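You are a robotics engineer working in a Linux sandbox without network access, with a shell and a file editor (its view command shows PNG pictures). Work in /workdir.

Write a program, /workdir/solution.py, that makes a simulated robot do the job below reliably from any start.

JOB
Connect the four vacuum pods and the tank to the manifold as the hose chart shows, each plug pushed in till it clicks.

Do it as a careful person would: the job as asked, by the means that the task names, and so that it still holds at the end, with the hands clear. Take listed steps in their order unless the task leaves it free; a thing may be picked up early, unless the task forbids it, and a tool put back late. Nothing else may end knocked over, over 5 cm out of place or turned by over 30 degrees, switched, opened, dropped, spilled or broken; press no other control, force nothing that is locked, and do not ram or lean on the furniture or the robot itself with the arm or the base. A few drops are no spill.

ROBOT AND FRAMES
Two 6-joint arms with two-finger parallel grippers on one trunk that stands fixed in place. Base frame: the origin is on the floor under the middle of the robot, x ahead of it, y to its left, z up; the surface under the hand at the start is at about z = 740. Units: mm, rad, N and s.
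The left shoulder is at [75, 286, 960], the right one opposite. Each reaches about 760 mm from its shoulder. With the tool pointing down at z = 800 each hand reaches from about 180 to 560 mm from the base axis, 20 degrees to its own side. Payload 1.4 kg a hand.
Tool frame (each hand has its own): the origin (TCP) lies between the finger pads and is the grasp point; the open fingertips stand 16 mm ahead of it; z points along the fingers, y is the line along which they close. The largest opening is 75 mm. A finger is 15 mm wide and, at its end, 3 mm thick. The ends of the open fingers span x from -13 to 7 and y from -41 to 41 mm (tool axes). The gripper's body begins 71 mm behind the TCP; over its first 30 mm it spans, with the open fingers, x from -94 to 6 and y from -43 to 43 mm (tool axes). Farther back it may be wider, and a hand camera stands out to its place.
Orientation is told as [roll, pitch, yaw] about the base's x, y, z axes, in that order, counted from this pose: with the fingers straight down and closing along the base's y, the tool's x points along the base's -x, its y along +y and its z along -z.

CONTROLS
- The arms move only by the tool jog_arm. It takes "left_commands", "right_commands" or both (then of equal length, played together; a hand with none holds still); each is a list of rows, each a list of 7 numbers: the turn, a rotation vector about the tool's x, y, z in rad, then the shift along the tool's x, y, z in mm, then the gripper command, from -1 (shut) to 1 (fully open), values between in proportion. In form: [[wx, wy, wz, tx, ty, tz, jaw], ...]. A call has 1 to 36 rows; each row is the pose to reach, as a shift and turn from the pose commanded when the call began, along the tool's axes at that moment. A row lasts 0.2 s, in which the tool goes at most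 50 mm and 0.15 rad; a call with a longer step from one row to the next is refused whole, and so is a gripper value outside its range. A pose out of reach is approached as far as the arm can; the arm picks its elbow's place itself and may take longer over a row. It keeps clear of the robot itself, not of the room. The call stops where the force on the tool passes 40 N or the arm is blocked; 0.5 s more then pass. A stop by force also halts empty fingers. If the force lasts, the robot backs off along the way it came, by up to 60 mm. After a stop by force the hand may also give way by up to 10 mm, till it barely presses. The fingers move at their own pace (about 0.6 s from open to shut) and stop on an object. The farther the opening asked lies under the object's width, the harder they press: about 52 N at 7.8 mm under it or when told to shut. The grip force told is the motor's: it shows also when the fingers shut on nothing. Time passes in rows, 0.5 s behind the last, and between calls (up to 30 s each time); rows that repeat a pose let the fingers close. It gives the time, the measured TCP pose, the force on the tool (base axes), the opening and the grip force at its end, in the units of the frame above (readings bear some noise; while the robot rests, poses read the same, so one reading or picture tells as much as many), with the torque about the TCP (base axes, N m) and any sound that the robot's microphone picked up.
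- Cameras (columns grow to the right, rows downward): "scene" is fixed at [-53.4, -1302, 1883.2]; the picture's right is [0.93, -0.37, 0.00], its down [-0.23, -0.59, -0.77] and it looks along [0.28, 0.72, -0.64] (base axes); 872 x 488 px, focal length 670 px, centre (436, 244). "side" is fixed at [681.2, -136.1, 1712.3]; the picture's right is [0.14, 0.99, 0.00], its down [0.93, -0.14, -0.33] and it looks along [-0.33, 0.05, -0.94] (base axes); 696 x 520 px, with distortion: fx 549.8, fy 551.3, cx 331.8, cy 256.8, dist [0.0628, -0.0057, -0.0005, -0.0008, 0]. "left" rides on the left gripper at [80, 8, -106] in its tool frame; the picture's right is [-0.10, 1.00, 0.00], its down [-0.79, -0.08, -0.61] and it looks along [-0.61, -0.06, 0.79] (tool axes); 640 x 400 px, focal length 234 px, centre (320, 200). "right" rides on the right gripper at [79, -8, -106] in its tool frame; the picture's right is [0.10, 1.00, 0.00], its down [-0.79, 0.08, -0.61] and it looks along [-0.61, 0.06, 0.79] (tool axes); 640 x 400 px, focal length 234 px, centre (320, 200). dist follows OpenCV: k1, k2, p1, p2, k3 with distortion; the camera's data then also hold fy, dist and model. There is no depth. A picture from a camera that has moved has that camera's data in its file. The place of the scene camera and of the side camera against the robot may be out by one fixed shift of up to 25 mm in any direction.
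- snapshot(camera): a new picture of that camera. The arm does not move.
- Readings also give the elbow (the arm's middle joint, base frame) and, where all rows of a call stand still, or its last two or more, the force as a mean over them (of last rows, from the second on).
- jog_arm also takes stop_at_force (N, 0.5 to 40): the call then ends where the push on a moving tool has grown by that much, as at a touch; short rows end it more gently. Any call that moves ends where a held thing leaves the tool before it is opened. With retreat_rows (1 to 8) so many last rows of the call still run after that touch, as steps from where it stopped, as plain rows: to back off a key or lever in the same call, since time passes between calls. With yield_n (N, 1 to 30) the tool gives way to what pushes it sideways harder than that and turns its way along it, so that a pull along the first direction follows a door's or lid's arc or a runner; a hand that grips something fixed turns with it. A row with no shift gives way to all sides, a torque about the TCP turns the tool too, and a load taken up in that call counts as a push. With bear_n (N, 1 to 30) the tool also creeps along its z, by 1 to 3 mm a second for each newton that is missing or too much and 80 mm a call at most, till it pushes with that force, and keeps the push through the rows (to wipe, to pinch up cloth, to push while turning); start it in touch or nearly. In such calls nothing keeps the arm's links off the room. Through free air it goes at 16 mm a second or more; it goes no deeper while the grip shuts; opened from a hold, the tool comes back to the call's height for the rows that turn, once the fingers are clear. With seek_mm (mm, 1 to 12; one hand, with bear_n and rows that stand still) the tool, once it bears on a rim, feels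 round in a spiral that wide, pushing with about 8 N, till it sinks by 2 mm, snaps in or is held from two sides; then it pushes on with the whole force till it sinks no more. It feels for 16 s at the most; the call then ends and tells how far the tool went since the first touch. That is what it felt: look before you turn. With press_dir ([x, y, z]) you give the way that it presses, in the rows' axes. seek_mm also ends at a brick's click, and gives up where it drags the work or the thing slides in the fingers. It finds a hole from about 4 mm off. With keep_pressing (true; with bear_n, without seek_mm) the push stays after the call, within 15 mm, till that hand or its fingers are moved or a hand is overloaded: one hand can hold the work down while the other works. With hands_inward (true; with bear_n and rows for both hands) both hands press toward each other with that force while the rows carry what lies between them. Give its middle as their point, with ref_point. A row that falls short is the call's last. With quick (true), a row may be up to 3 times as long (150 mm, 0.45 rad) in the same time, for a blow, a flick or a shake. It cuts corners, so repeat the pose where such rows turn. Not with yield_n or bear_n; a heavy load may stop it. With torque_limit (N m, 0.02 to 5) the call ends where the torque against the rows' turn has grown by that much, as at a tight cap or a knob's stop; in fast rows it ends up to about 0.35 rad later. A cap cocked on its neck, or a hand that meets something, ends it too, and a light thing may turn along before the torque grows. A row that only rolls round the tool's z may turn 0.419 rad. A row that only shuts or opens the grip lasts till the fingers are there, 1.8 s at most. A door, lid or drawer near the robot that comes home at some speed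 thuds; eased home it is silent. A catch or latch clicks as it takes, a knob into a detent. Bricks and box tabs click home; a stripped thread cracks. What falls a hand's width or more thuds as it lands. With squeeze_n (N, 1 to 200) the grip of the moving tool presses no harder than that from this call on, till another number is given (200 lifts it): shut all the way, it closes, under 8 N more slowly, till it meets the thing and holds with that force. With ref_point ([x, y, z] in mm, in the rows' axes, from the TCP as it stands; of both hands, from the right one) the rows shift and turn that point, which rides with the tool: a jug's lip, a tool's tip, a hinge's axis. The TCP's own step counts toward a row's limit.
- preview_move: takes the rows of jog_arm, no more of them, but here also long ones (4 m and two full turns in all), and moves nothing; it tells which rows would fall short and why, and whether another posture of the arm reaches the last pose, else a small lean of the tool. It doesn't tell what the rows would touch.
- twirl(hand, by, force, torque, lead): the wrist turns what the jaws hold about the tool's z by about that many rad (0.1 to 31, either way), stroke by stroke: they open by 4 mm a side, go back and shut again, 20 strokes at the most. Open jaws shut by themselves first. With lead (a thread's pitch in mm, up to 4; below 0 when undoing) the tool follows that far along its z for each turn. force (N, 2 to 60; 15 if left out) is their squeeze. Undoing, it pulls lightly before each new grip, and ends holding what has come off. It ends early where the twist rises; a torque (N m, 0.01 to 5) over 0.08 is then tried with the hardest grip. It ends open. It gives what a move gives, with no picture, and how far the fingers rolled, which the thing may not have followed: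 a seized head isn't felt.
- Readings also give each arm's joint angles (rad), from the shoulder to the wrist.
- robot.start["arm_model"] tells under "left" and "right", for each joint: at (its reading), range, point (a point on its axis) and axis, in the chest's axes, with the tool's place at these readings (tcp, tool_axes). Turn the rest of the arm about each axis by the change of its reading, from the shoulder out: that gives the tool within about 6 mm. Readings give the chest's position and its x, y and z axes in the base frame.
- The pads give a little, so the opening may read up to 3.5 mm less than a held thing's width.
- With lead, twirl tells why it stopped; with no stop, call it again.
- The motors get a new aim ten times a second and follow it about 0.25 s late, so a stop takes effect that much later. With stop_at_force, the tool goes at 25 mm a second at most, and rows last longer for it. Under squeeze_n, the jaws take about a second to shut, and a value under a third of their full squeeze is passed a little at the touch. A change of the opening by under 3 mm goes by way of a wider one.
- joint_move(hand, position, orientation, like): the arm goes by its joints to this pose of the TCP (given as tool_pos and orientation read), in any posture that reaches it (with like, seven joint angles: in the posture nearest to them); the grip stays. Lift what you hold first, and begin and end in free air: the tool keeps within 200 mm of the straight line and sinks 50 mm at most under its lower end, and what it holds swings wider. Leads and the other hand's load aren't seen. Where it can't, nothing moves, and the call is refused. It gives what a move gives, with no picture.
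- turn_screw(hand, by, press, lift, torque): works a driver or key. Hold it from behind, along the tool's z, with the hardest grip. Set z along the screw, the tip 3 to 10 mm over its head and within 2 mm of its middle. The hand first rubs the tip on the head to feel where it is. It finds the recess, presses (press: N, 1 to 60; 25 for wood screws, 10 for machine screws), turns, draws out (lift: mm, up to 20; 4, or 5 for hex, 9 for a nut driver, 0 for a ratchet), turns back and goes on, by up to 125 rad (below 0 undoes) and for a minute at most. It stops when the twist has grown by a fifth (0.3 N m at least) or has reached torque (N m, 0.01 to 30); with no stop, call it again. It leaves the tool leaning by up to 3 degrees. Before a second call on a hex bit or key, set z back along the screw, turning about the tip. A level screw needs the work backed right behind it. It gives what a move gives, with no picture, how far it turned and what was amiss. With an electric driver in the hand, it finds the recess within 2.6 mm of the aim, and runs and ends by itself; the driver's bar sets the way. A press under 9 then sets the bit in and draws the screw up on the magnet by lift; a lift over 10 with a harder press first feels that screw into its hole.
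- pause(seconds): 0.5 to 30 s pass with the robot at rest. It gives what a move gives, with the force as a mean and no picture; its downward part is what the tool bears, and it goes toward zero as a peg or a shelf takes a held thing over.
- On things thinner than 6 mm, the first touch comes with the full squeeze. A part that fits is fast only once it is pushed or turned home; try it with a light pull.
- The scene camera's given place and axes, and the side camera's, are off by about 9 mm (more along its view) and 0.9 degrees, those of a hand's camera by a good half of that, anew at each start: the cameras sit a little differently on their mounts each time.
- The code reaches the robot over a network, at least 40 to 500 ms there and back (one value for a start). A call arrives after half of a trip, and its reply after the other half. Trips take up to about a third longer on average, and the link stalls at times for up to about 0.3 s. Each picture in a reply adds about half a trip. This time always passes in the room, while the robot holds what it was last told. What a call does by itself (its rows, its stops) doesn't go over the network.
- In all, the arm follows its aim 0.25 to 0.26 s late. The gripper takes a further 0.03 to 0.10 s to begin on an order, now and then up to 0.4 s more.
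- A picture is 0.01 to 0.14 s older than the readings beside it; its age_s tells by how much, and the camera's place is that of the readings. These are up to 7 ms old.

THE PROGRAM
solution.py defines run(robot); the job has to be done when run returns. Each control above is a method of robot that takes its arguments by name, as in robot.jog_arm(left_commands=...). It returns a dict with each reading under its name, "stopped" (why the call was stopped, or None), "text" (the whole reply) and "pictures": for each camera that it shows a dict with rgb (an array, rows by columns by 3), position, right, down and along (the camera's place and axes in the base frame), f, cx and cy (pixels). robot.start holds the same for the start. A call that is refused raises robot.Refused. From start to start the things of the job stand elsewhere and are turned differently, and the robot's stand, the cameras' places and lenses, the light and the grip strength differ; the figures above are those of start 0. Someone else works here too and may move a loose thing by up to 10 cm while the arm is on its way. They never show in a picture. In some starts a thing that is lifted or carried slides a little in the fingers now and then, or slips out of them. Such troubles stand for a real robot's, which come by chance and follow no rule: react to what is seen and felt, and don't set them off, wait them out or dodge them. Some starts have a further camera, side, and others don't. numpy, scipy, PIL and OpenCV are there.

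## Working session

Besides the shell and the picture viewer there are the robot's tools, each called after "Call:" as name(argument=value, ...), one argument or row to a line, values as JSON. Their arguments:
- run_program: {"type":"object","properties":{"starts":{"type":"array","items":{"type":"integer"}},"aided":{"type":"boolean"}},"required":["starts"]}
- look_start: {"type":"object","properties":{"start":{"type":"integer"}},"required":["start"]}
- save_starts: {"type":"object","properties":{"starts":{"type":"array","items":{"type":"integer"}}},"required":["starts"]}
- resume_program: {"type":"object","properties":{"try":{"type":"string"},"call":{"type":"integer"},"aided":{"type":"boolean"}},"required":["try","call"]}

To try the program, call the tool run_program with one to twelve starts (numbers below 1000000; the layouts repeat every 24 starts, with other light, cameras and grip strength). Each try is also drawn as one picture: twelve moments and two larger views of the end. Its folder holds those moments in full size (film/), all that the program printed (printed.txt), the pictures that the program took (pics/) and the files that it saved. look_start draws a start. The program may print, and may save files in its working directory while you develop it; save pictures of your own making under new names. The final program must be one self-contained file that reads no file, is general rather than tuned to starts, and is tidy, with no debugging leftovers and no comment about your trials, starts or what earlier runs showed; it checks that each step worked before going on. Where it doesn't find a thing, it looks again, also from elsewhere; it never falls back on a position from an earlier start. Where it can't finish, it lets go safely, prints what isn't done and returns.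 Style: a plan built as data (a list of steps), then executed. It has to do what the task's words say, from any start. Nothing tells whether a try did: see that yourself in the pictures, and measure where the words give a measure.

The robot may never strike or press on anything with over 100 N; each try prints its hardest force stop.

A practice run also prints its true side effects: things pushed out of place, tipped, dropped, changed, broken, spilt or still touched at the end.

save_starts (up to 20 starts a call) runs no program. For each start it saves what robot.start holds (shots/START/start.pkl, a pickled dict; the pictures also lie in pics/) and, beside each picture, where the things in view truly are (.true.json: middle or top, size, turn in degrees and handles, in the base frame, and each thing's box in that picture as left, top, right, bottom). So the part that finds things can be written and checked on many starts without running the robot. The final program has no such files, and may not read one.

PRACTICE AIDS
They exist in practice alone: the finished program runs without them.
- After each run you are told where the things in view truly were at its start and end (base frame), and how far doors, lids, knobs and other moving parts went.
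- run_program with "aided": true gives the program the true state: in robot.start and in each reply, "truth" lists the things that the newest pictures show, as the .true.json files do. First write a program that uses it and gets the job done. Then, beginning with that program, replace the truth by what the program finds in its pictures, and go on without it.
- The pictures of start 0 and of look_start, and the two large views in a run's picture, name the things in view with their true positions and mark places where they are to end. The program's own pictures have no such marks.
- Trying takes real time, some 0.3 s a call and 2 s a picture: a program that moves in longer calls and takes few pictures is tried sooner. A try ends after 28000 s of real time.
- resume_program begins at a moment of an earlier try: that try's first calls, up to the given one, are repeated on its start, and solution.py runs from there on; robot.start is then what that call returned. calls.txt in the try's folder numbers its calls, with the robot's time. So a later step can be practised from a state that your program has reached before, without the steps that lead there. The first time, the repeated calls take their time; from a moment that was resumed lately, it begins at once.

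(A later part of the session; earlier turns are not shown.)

View /workdir/v/b.png

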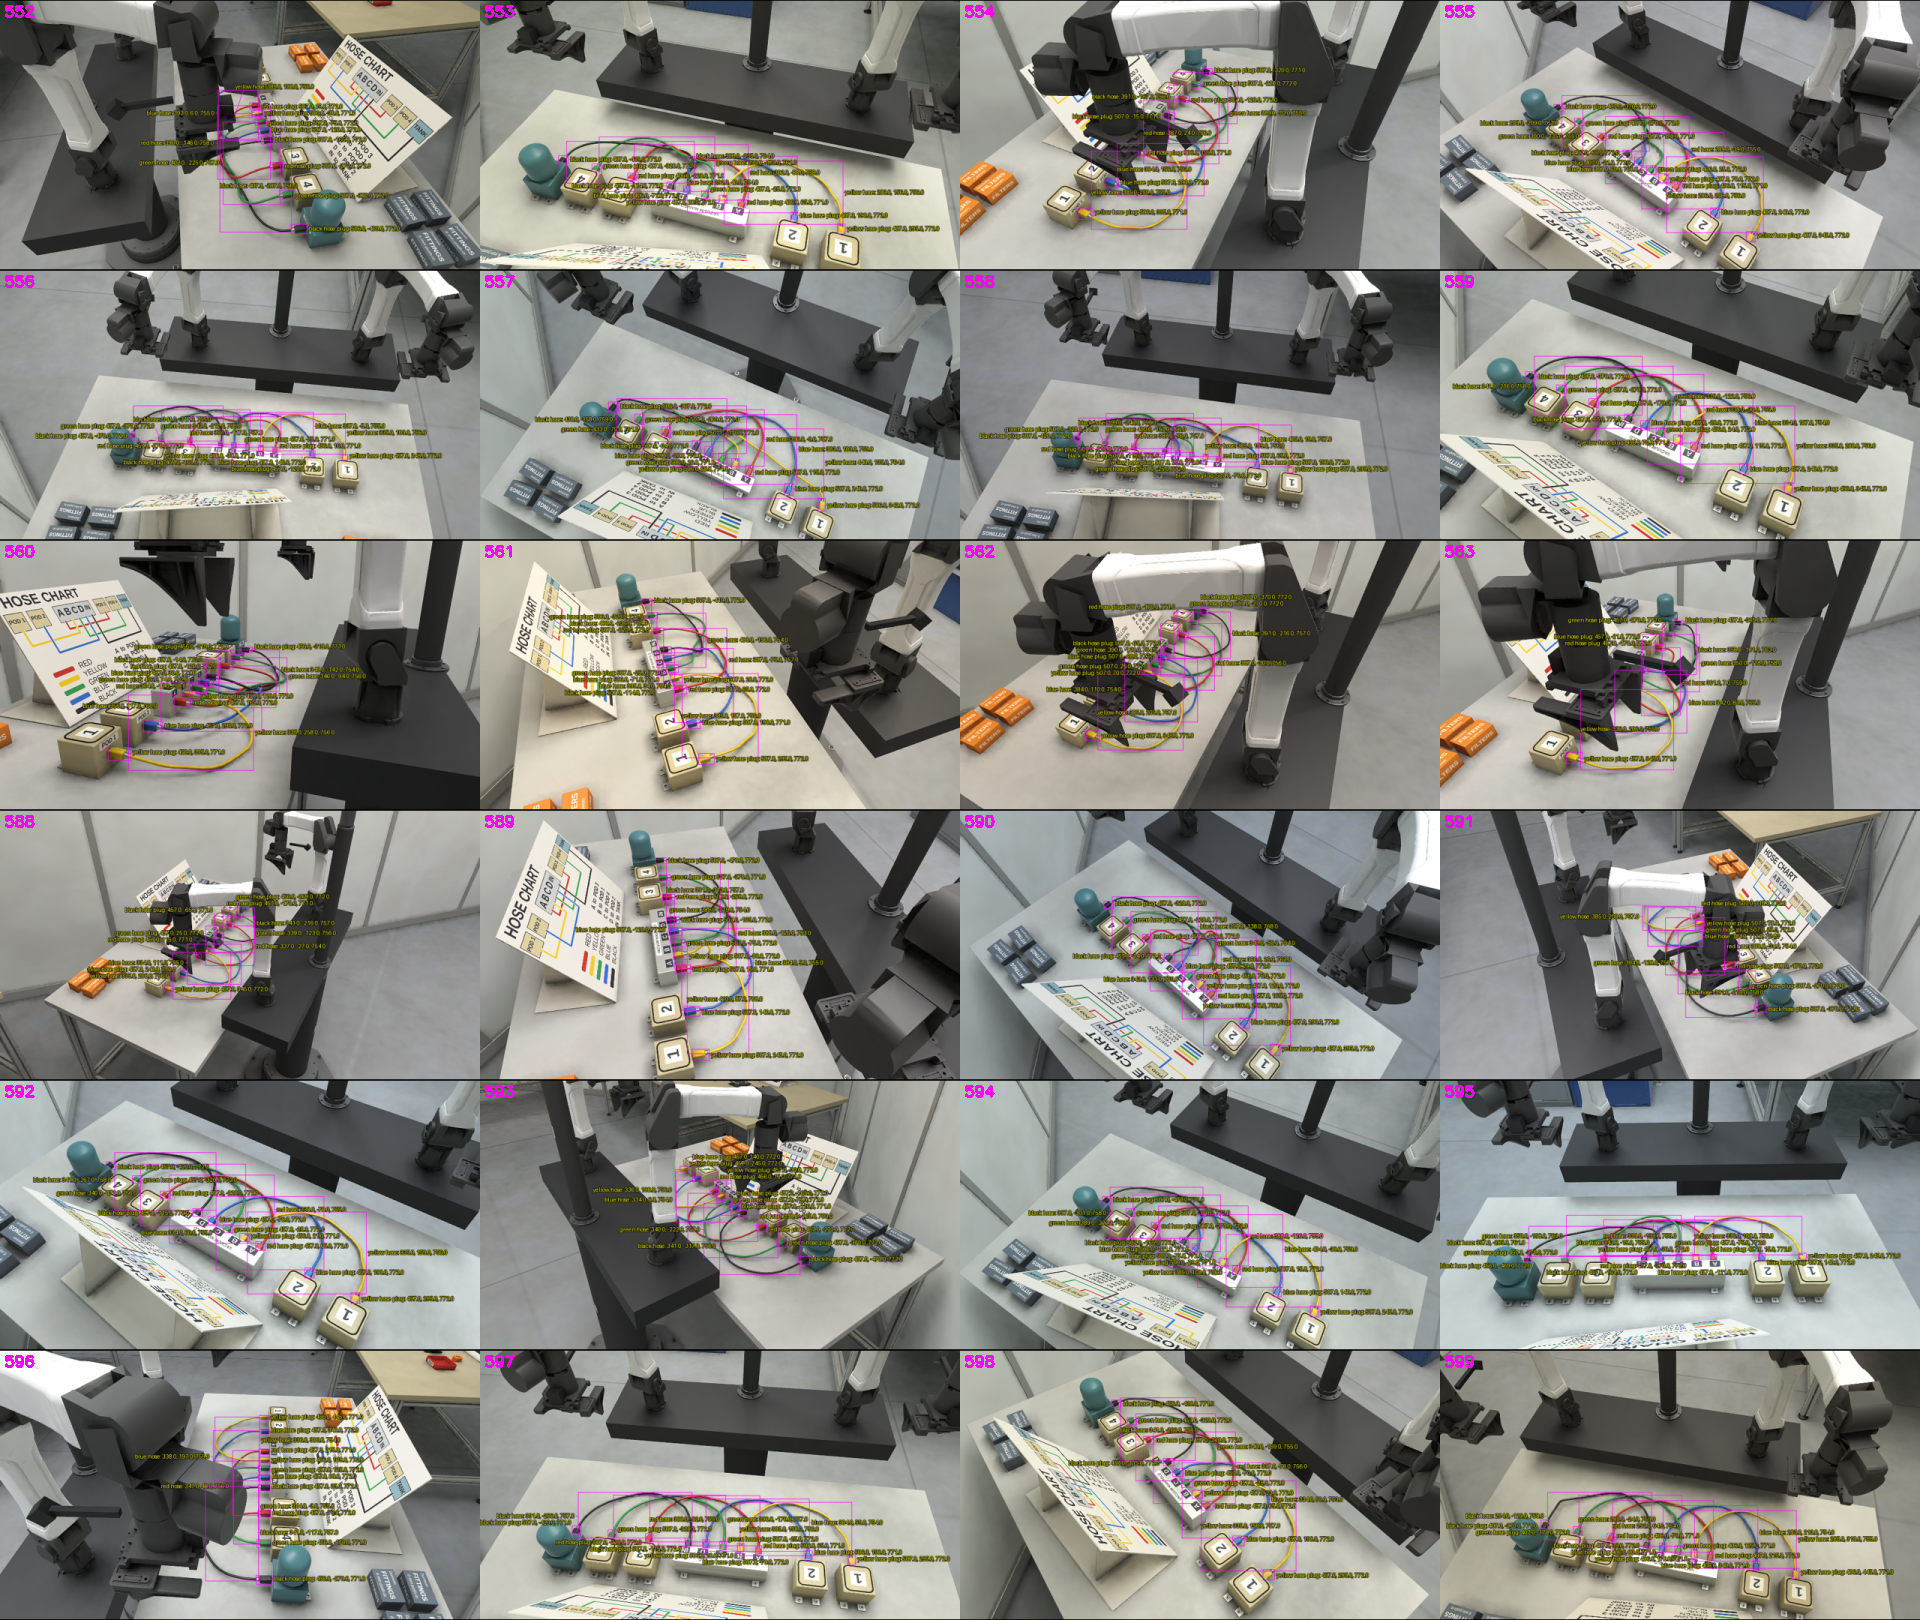

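View /workdir/v/a.png

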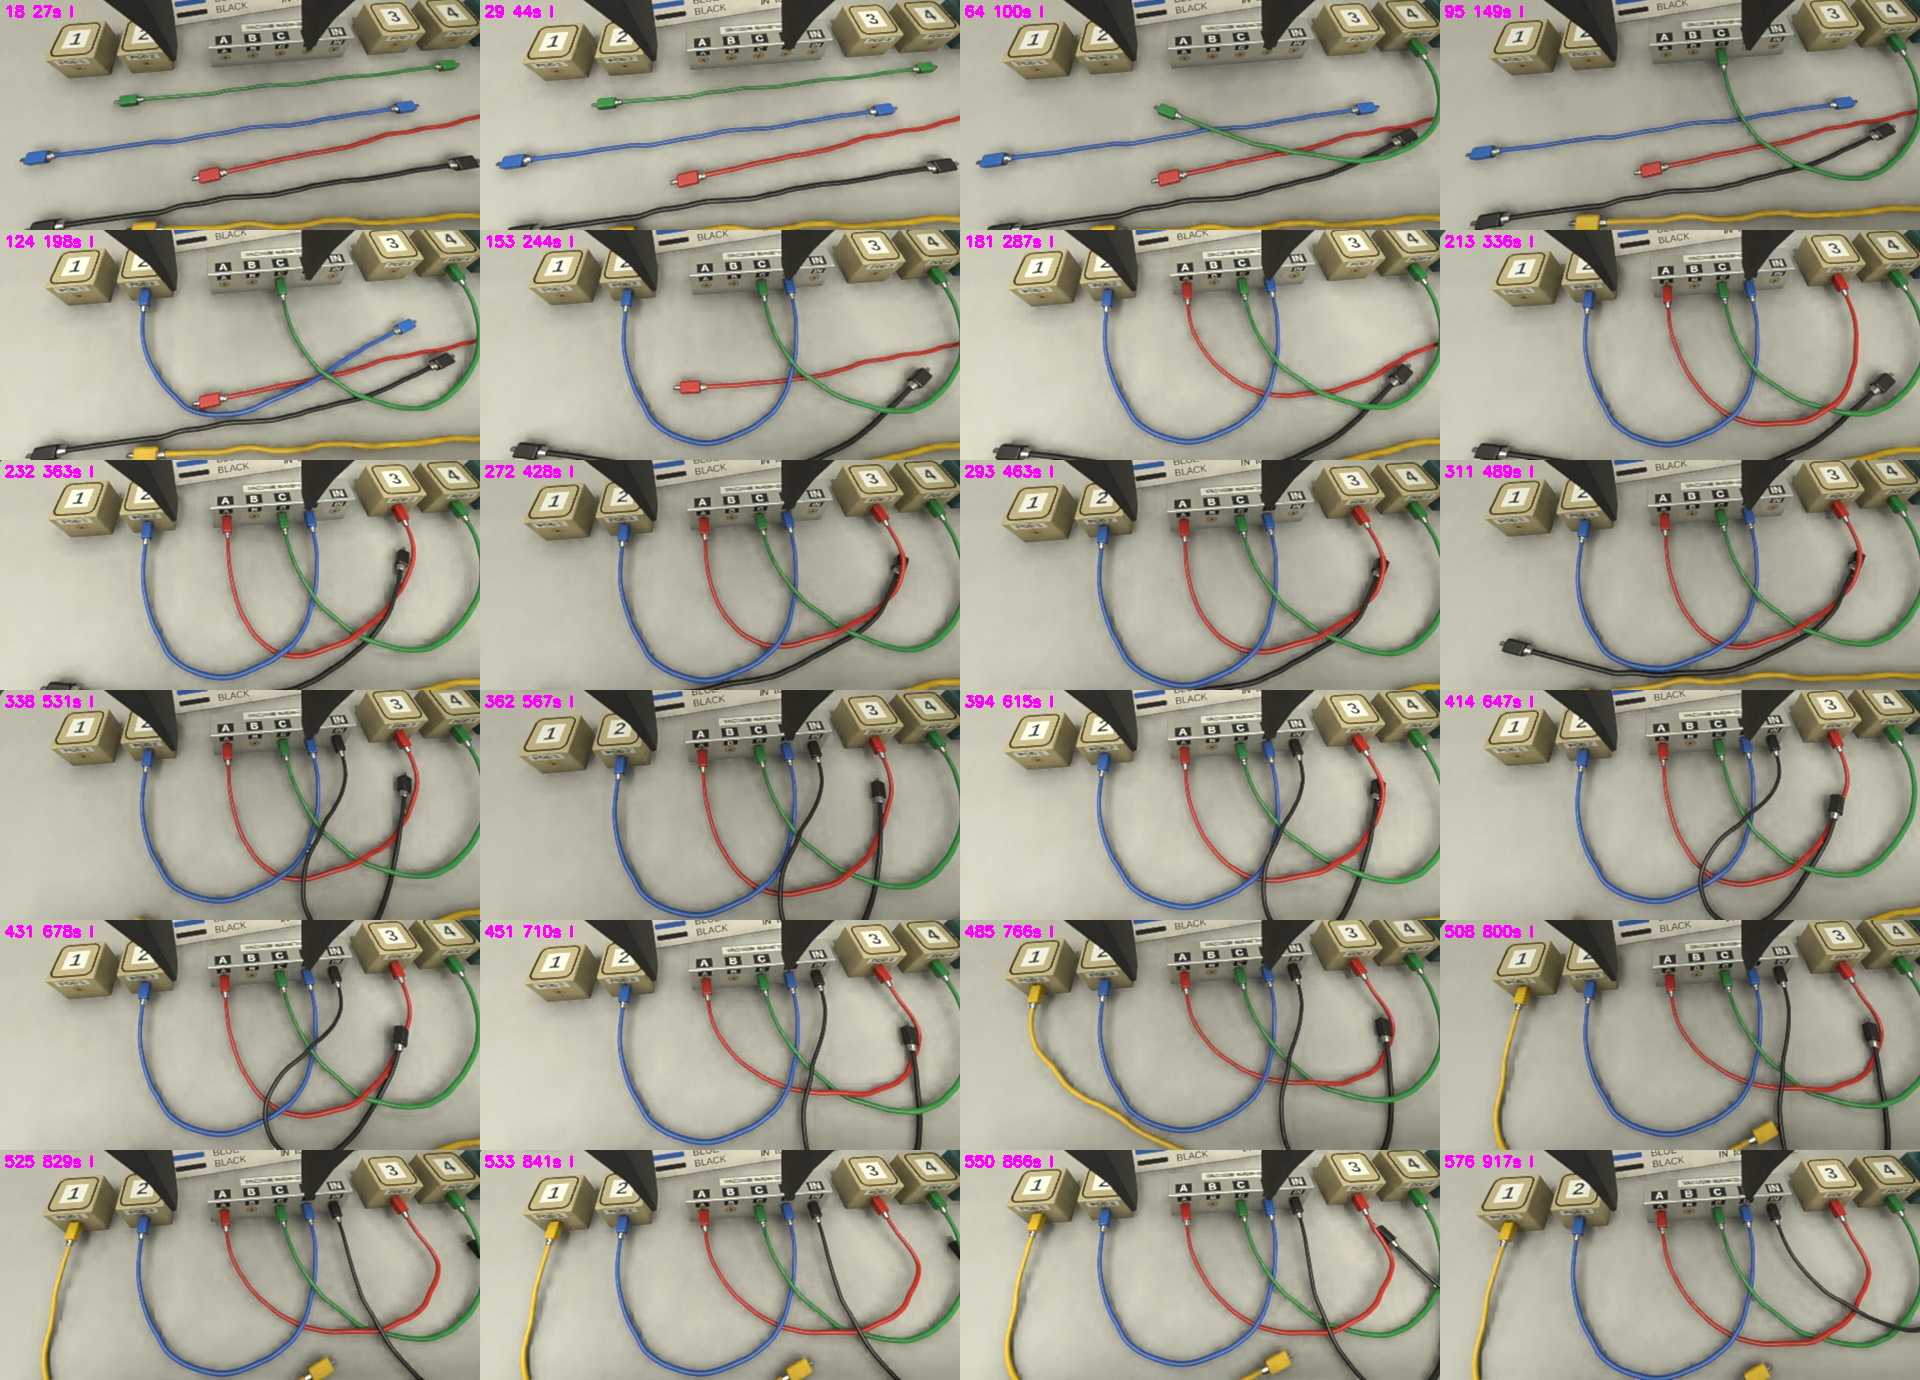

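View /workdir/v/c.png

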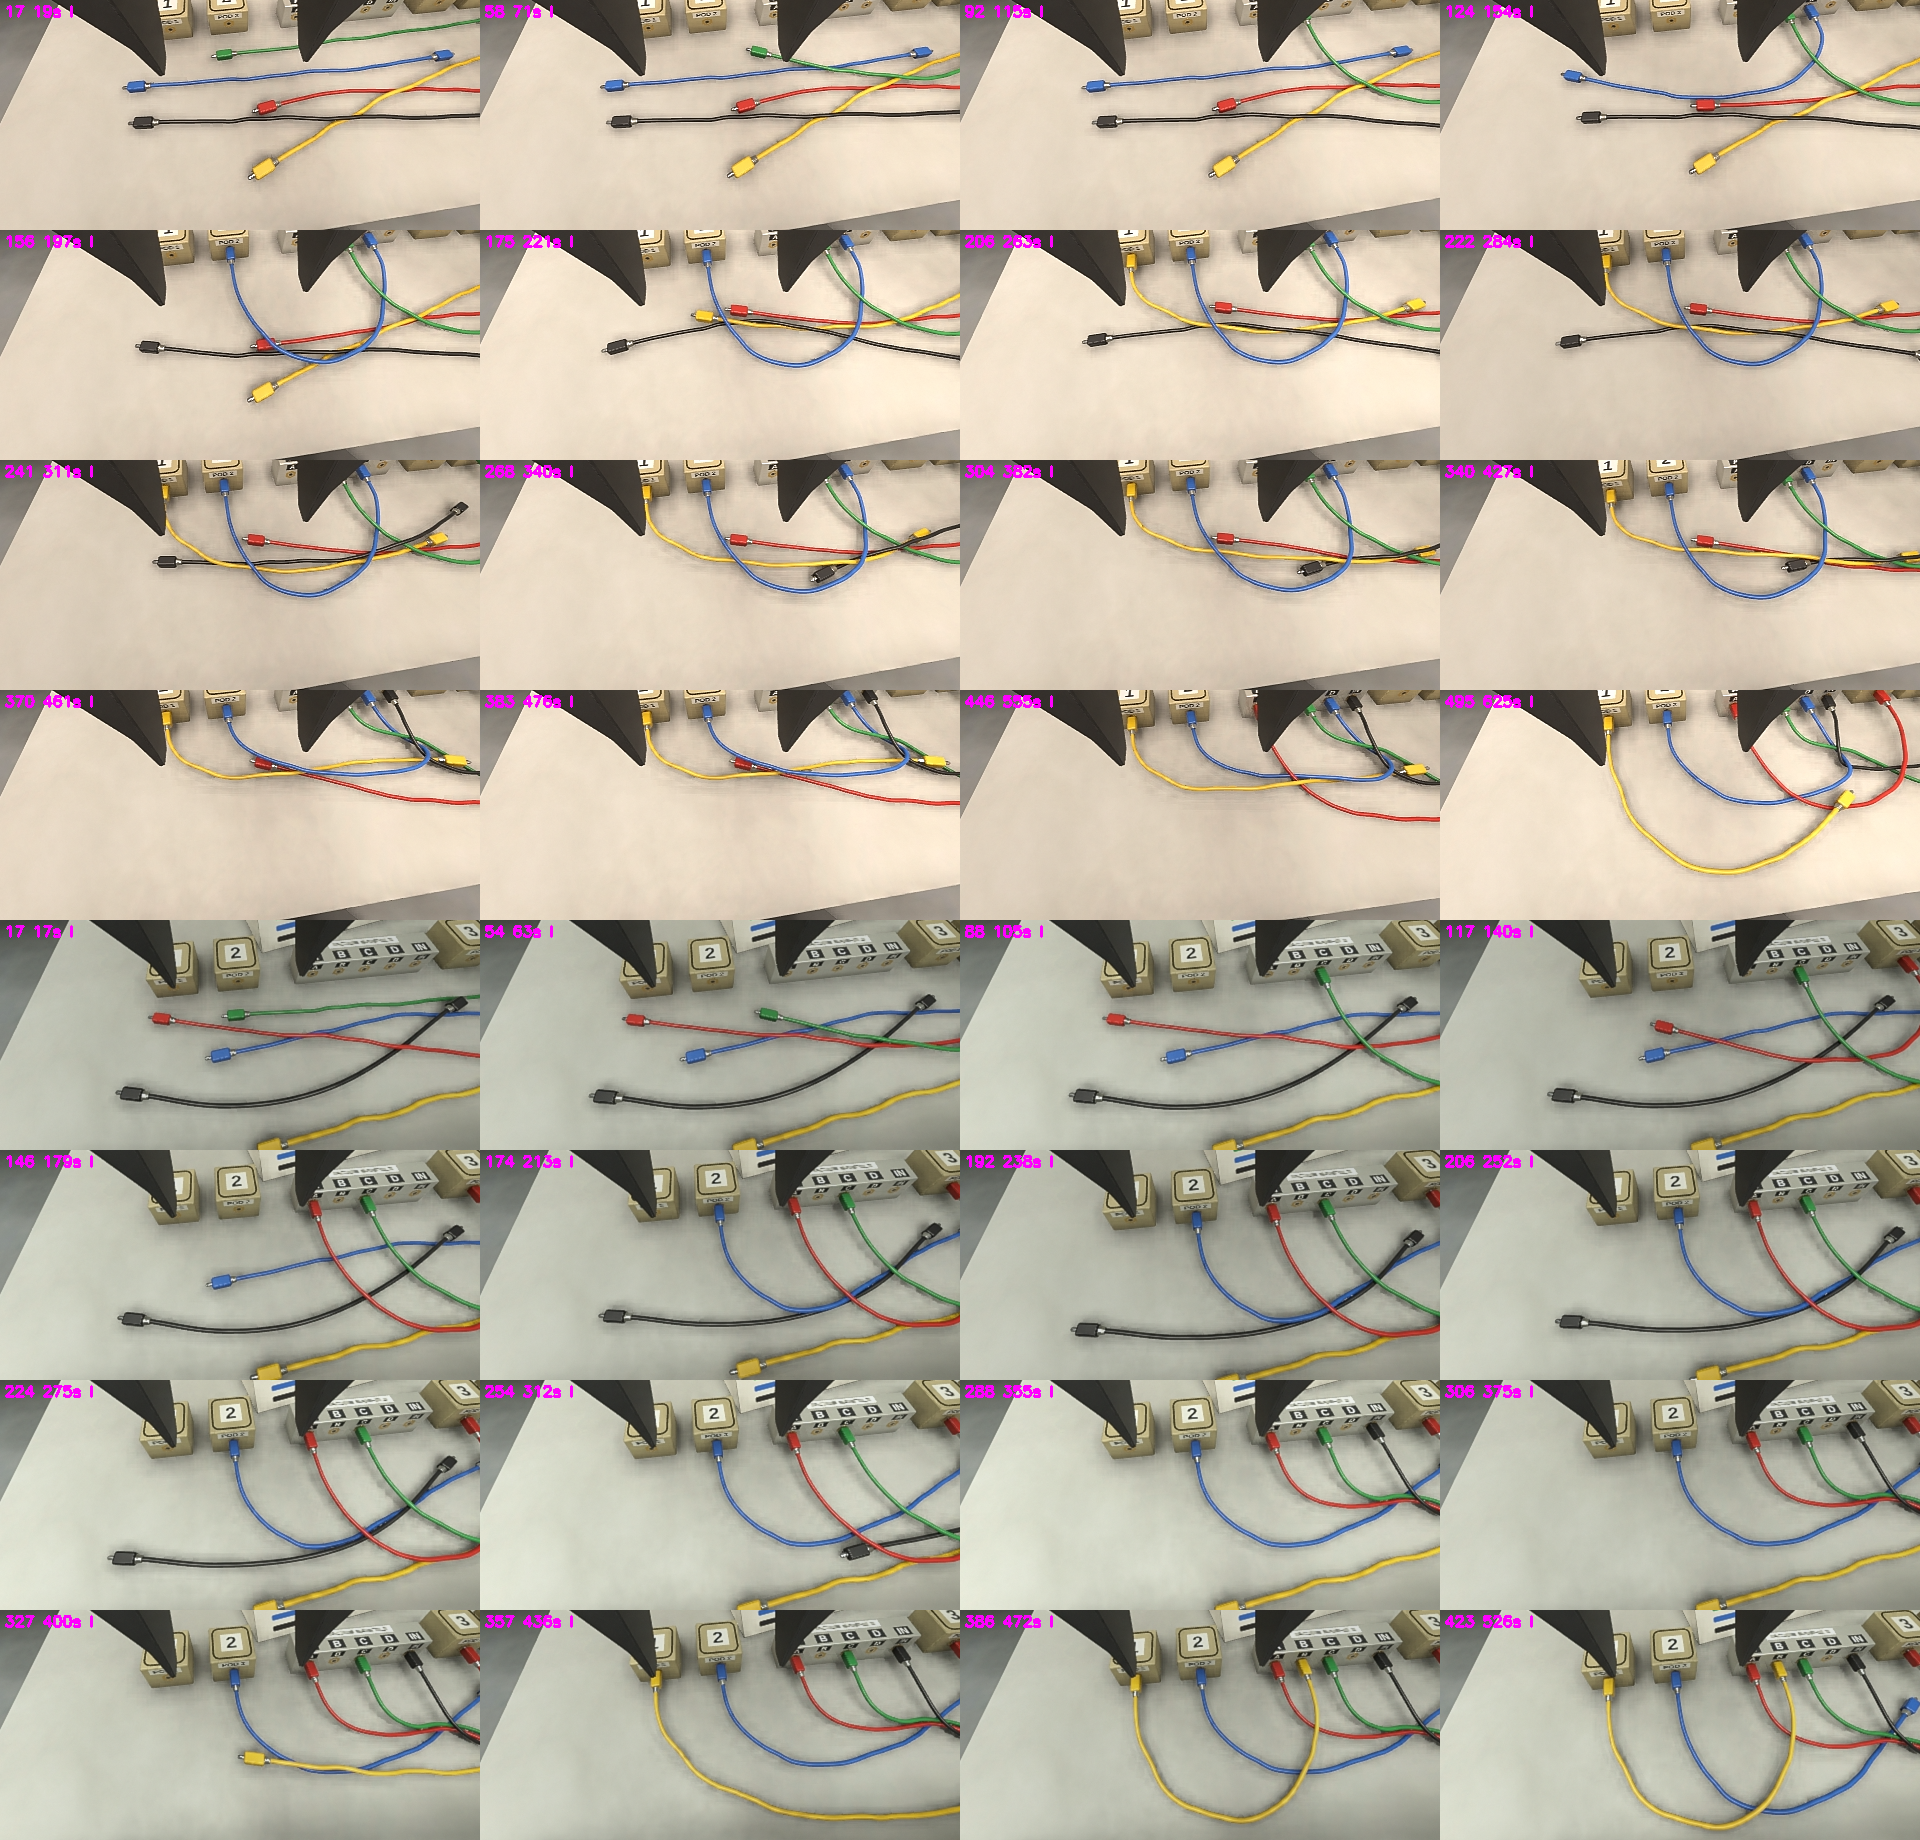

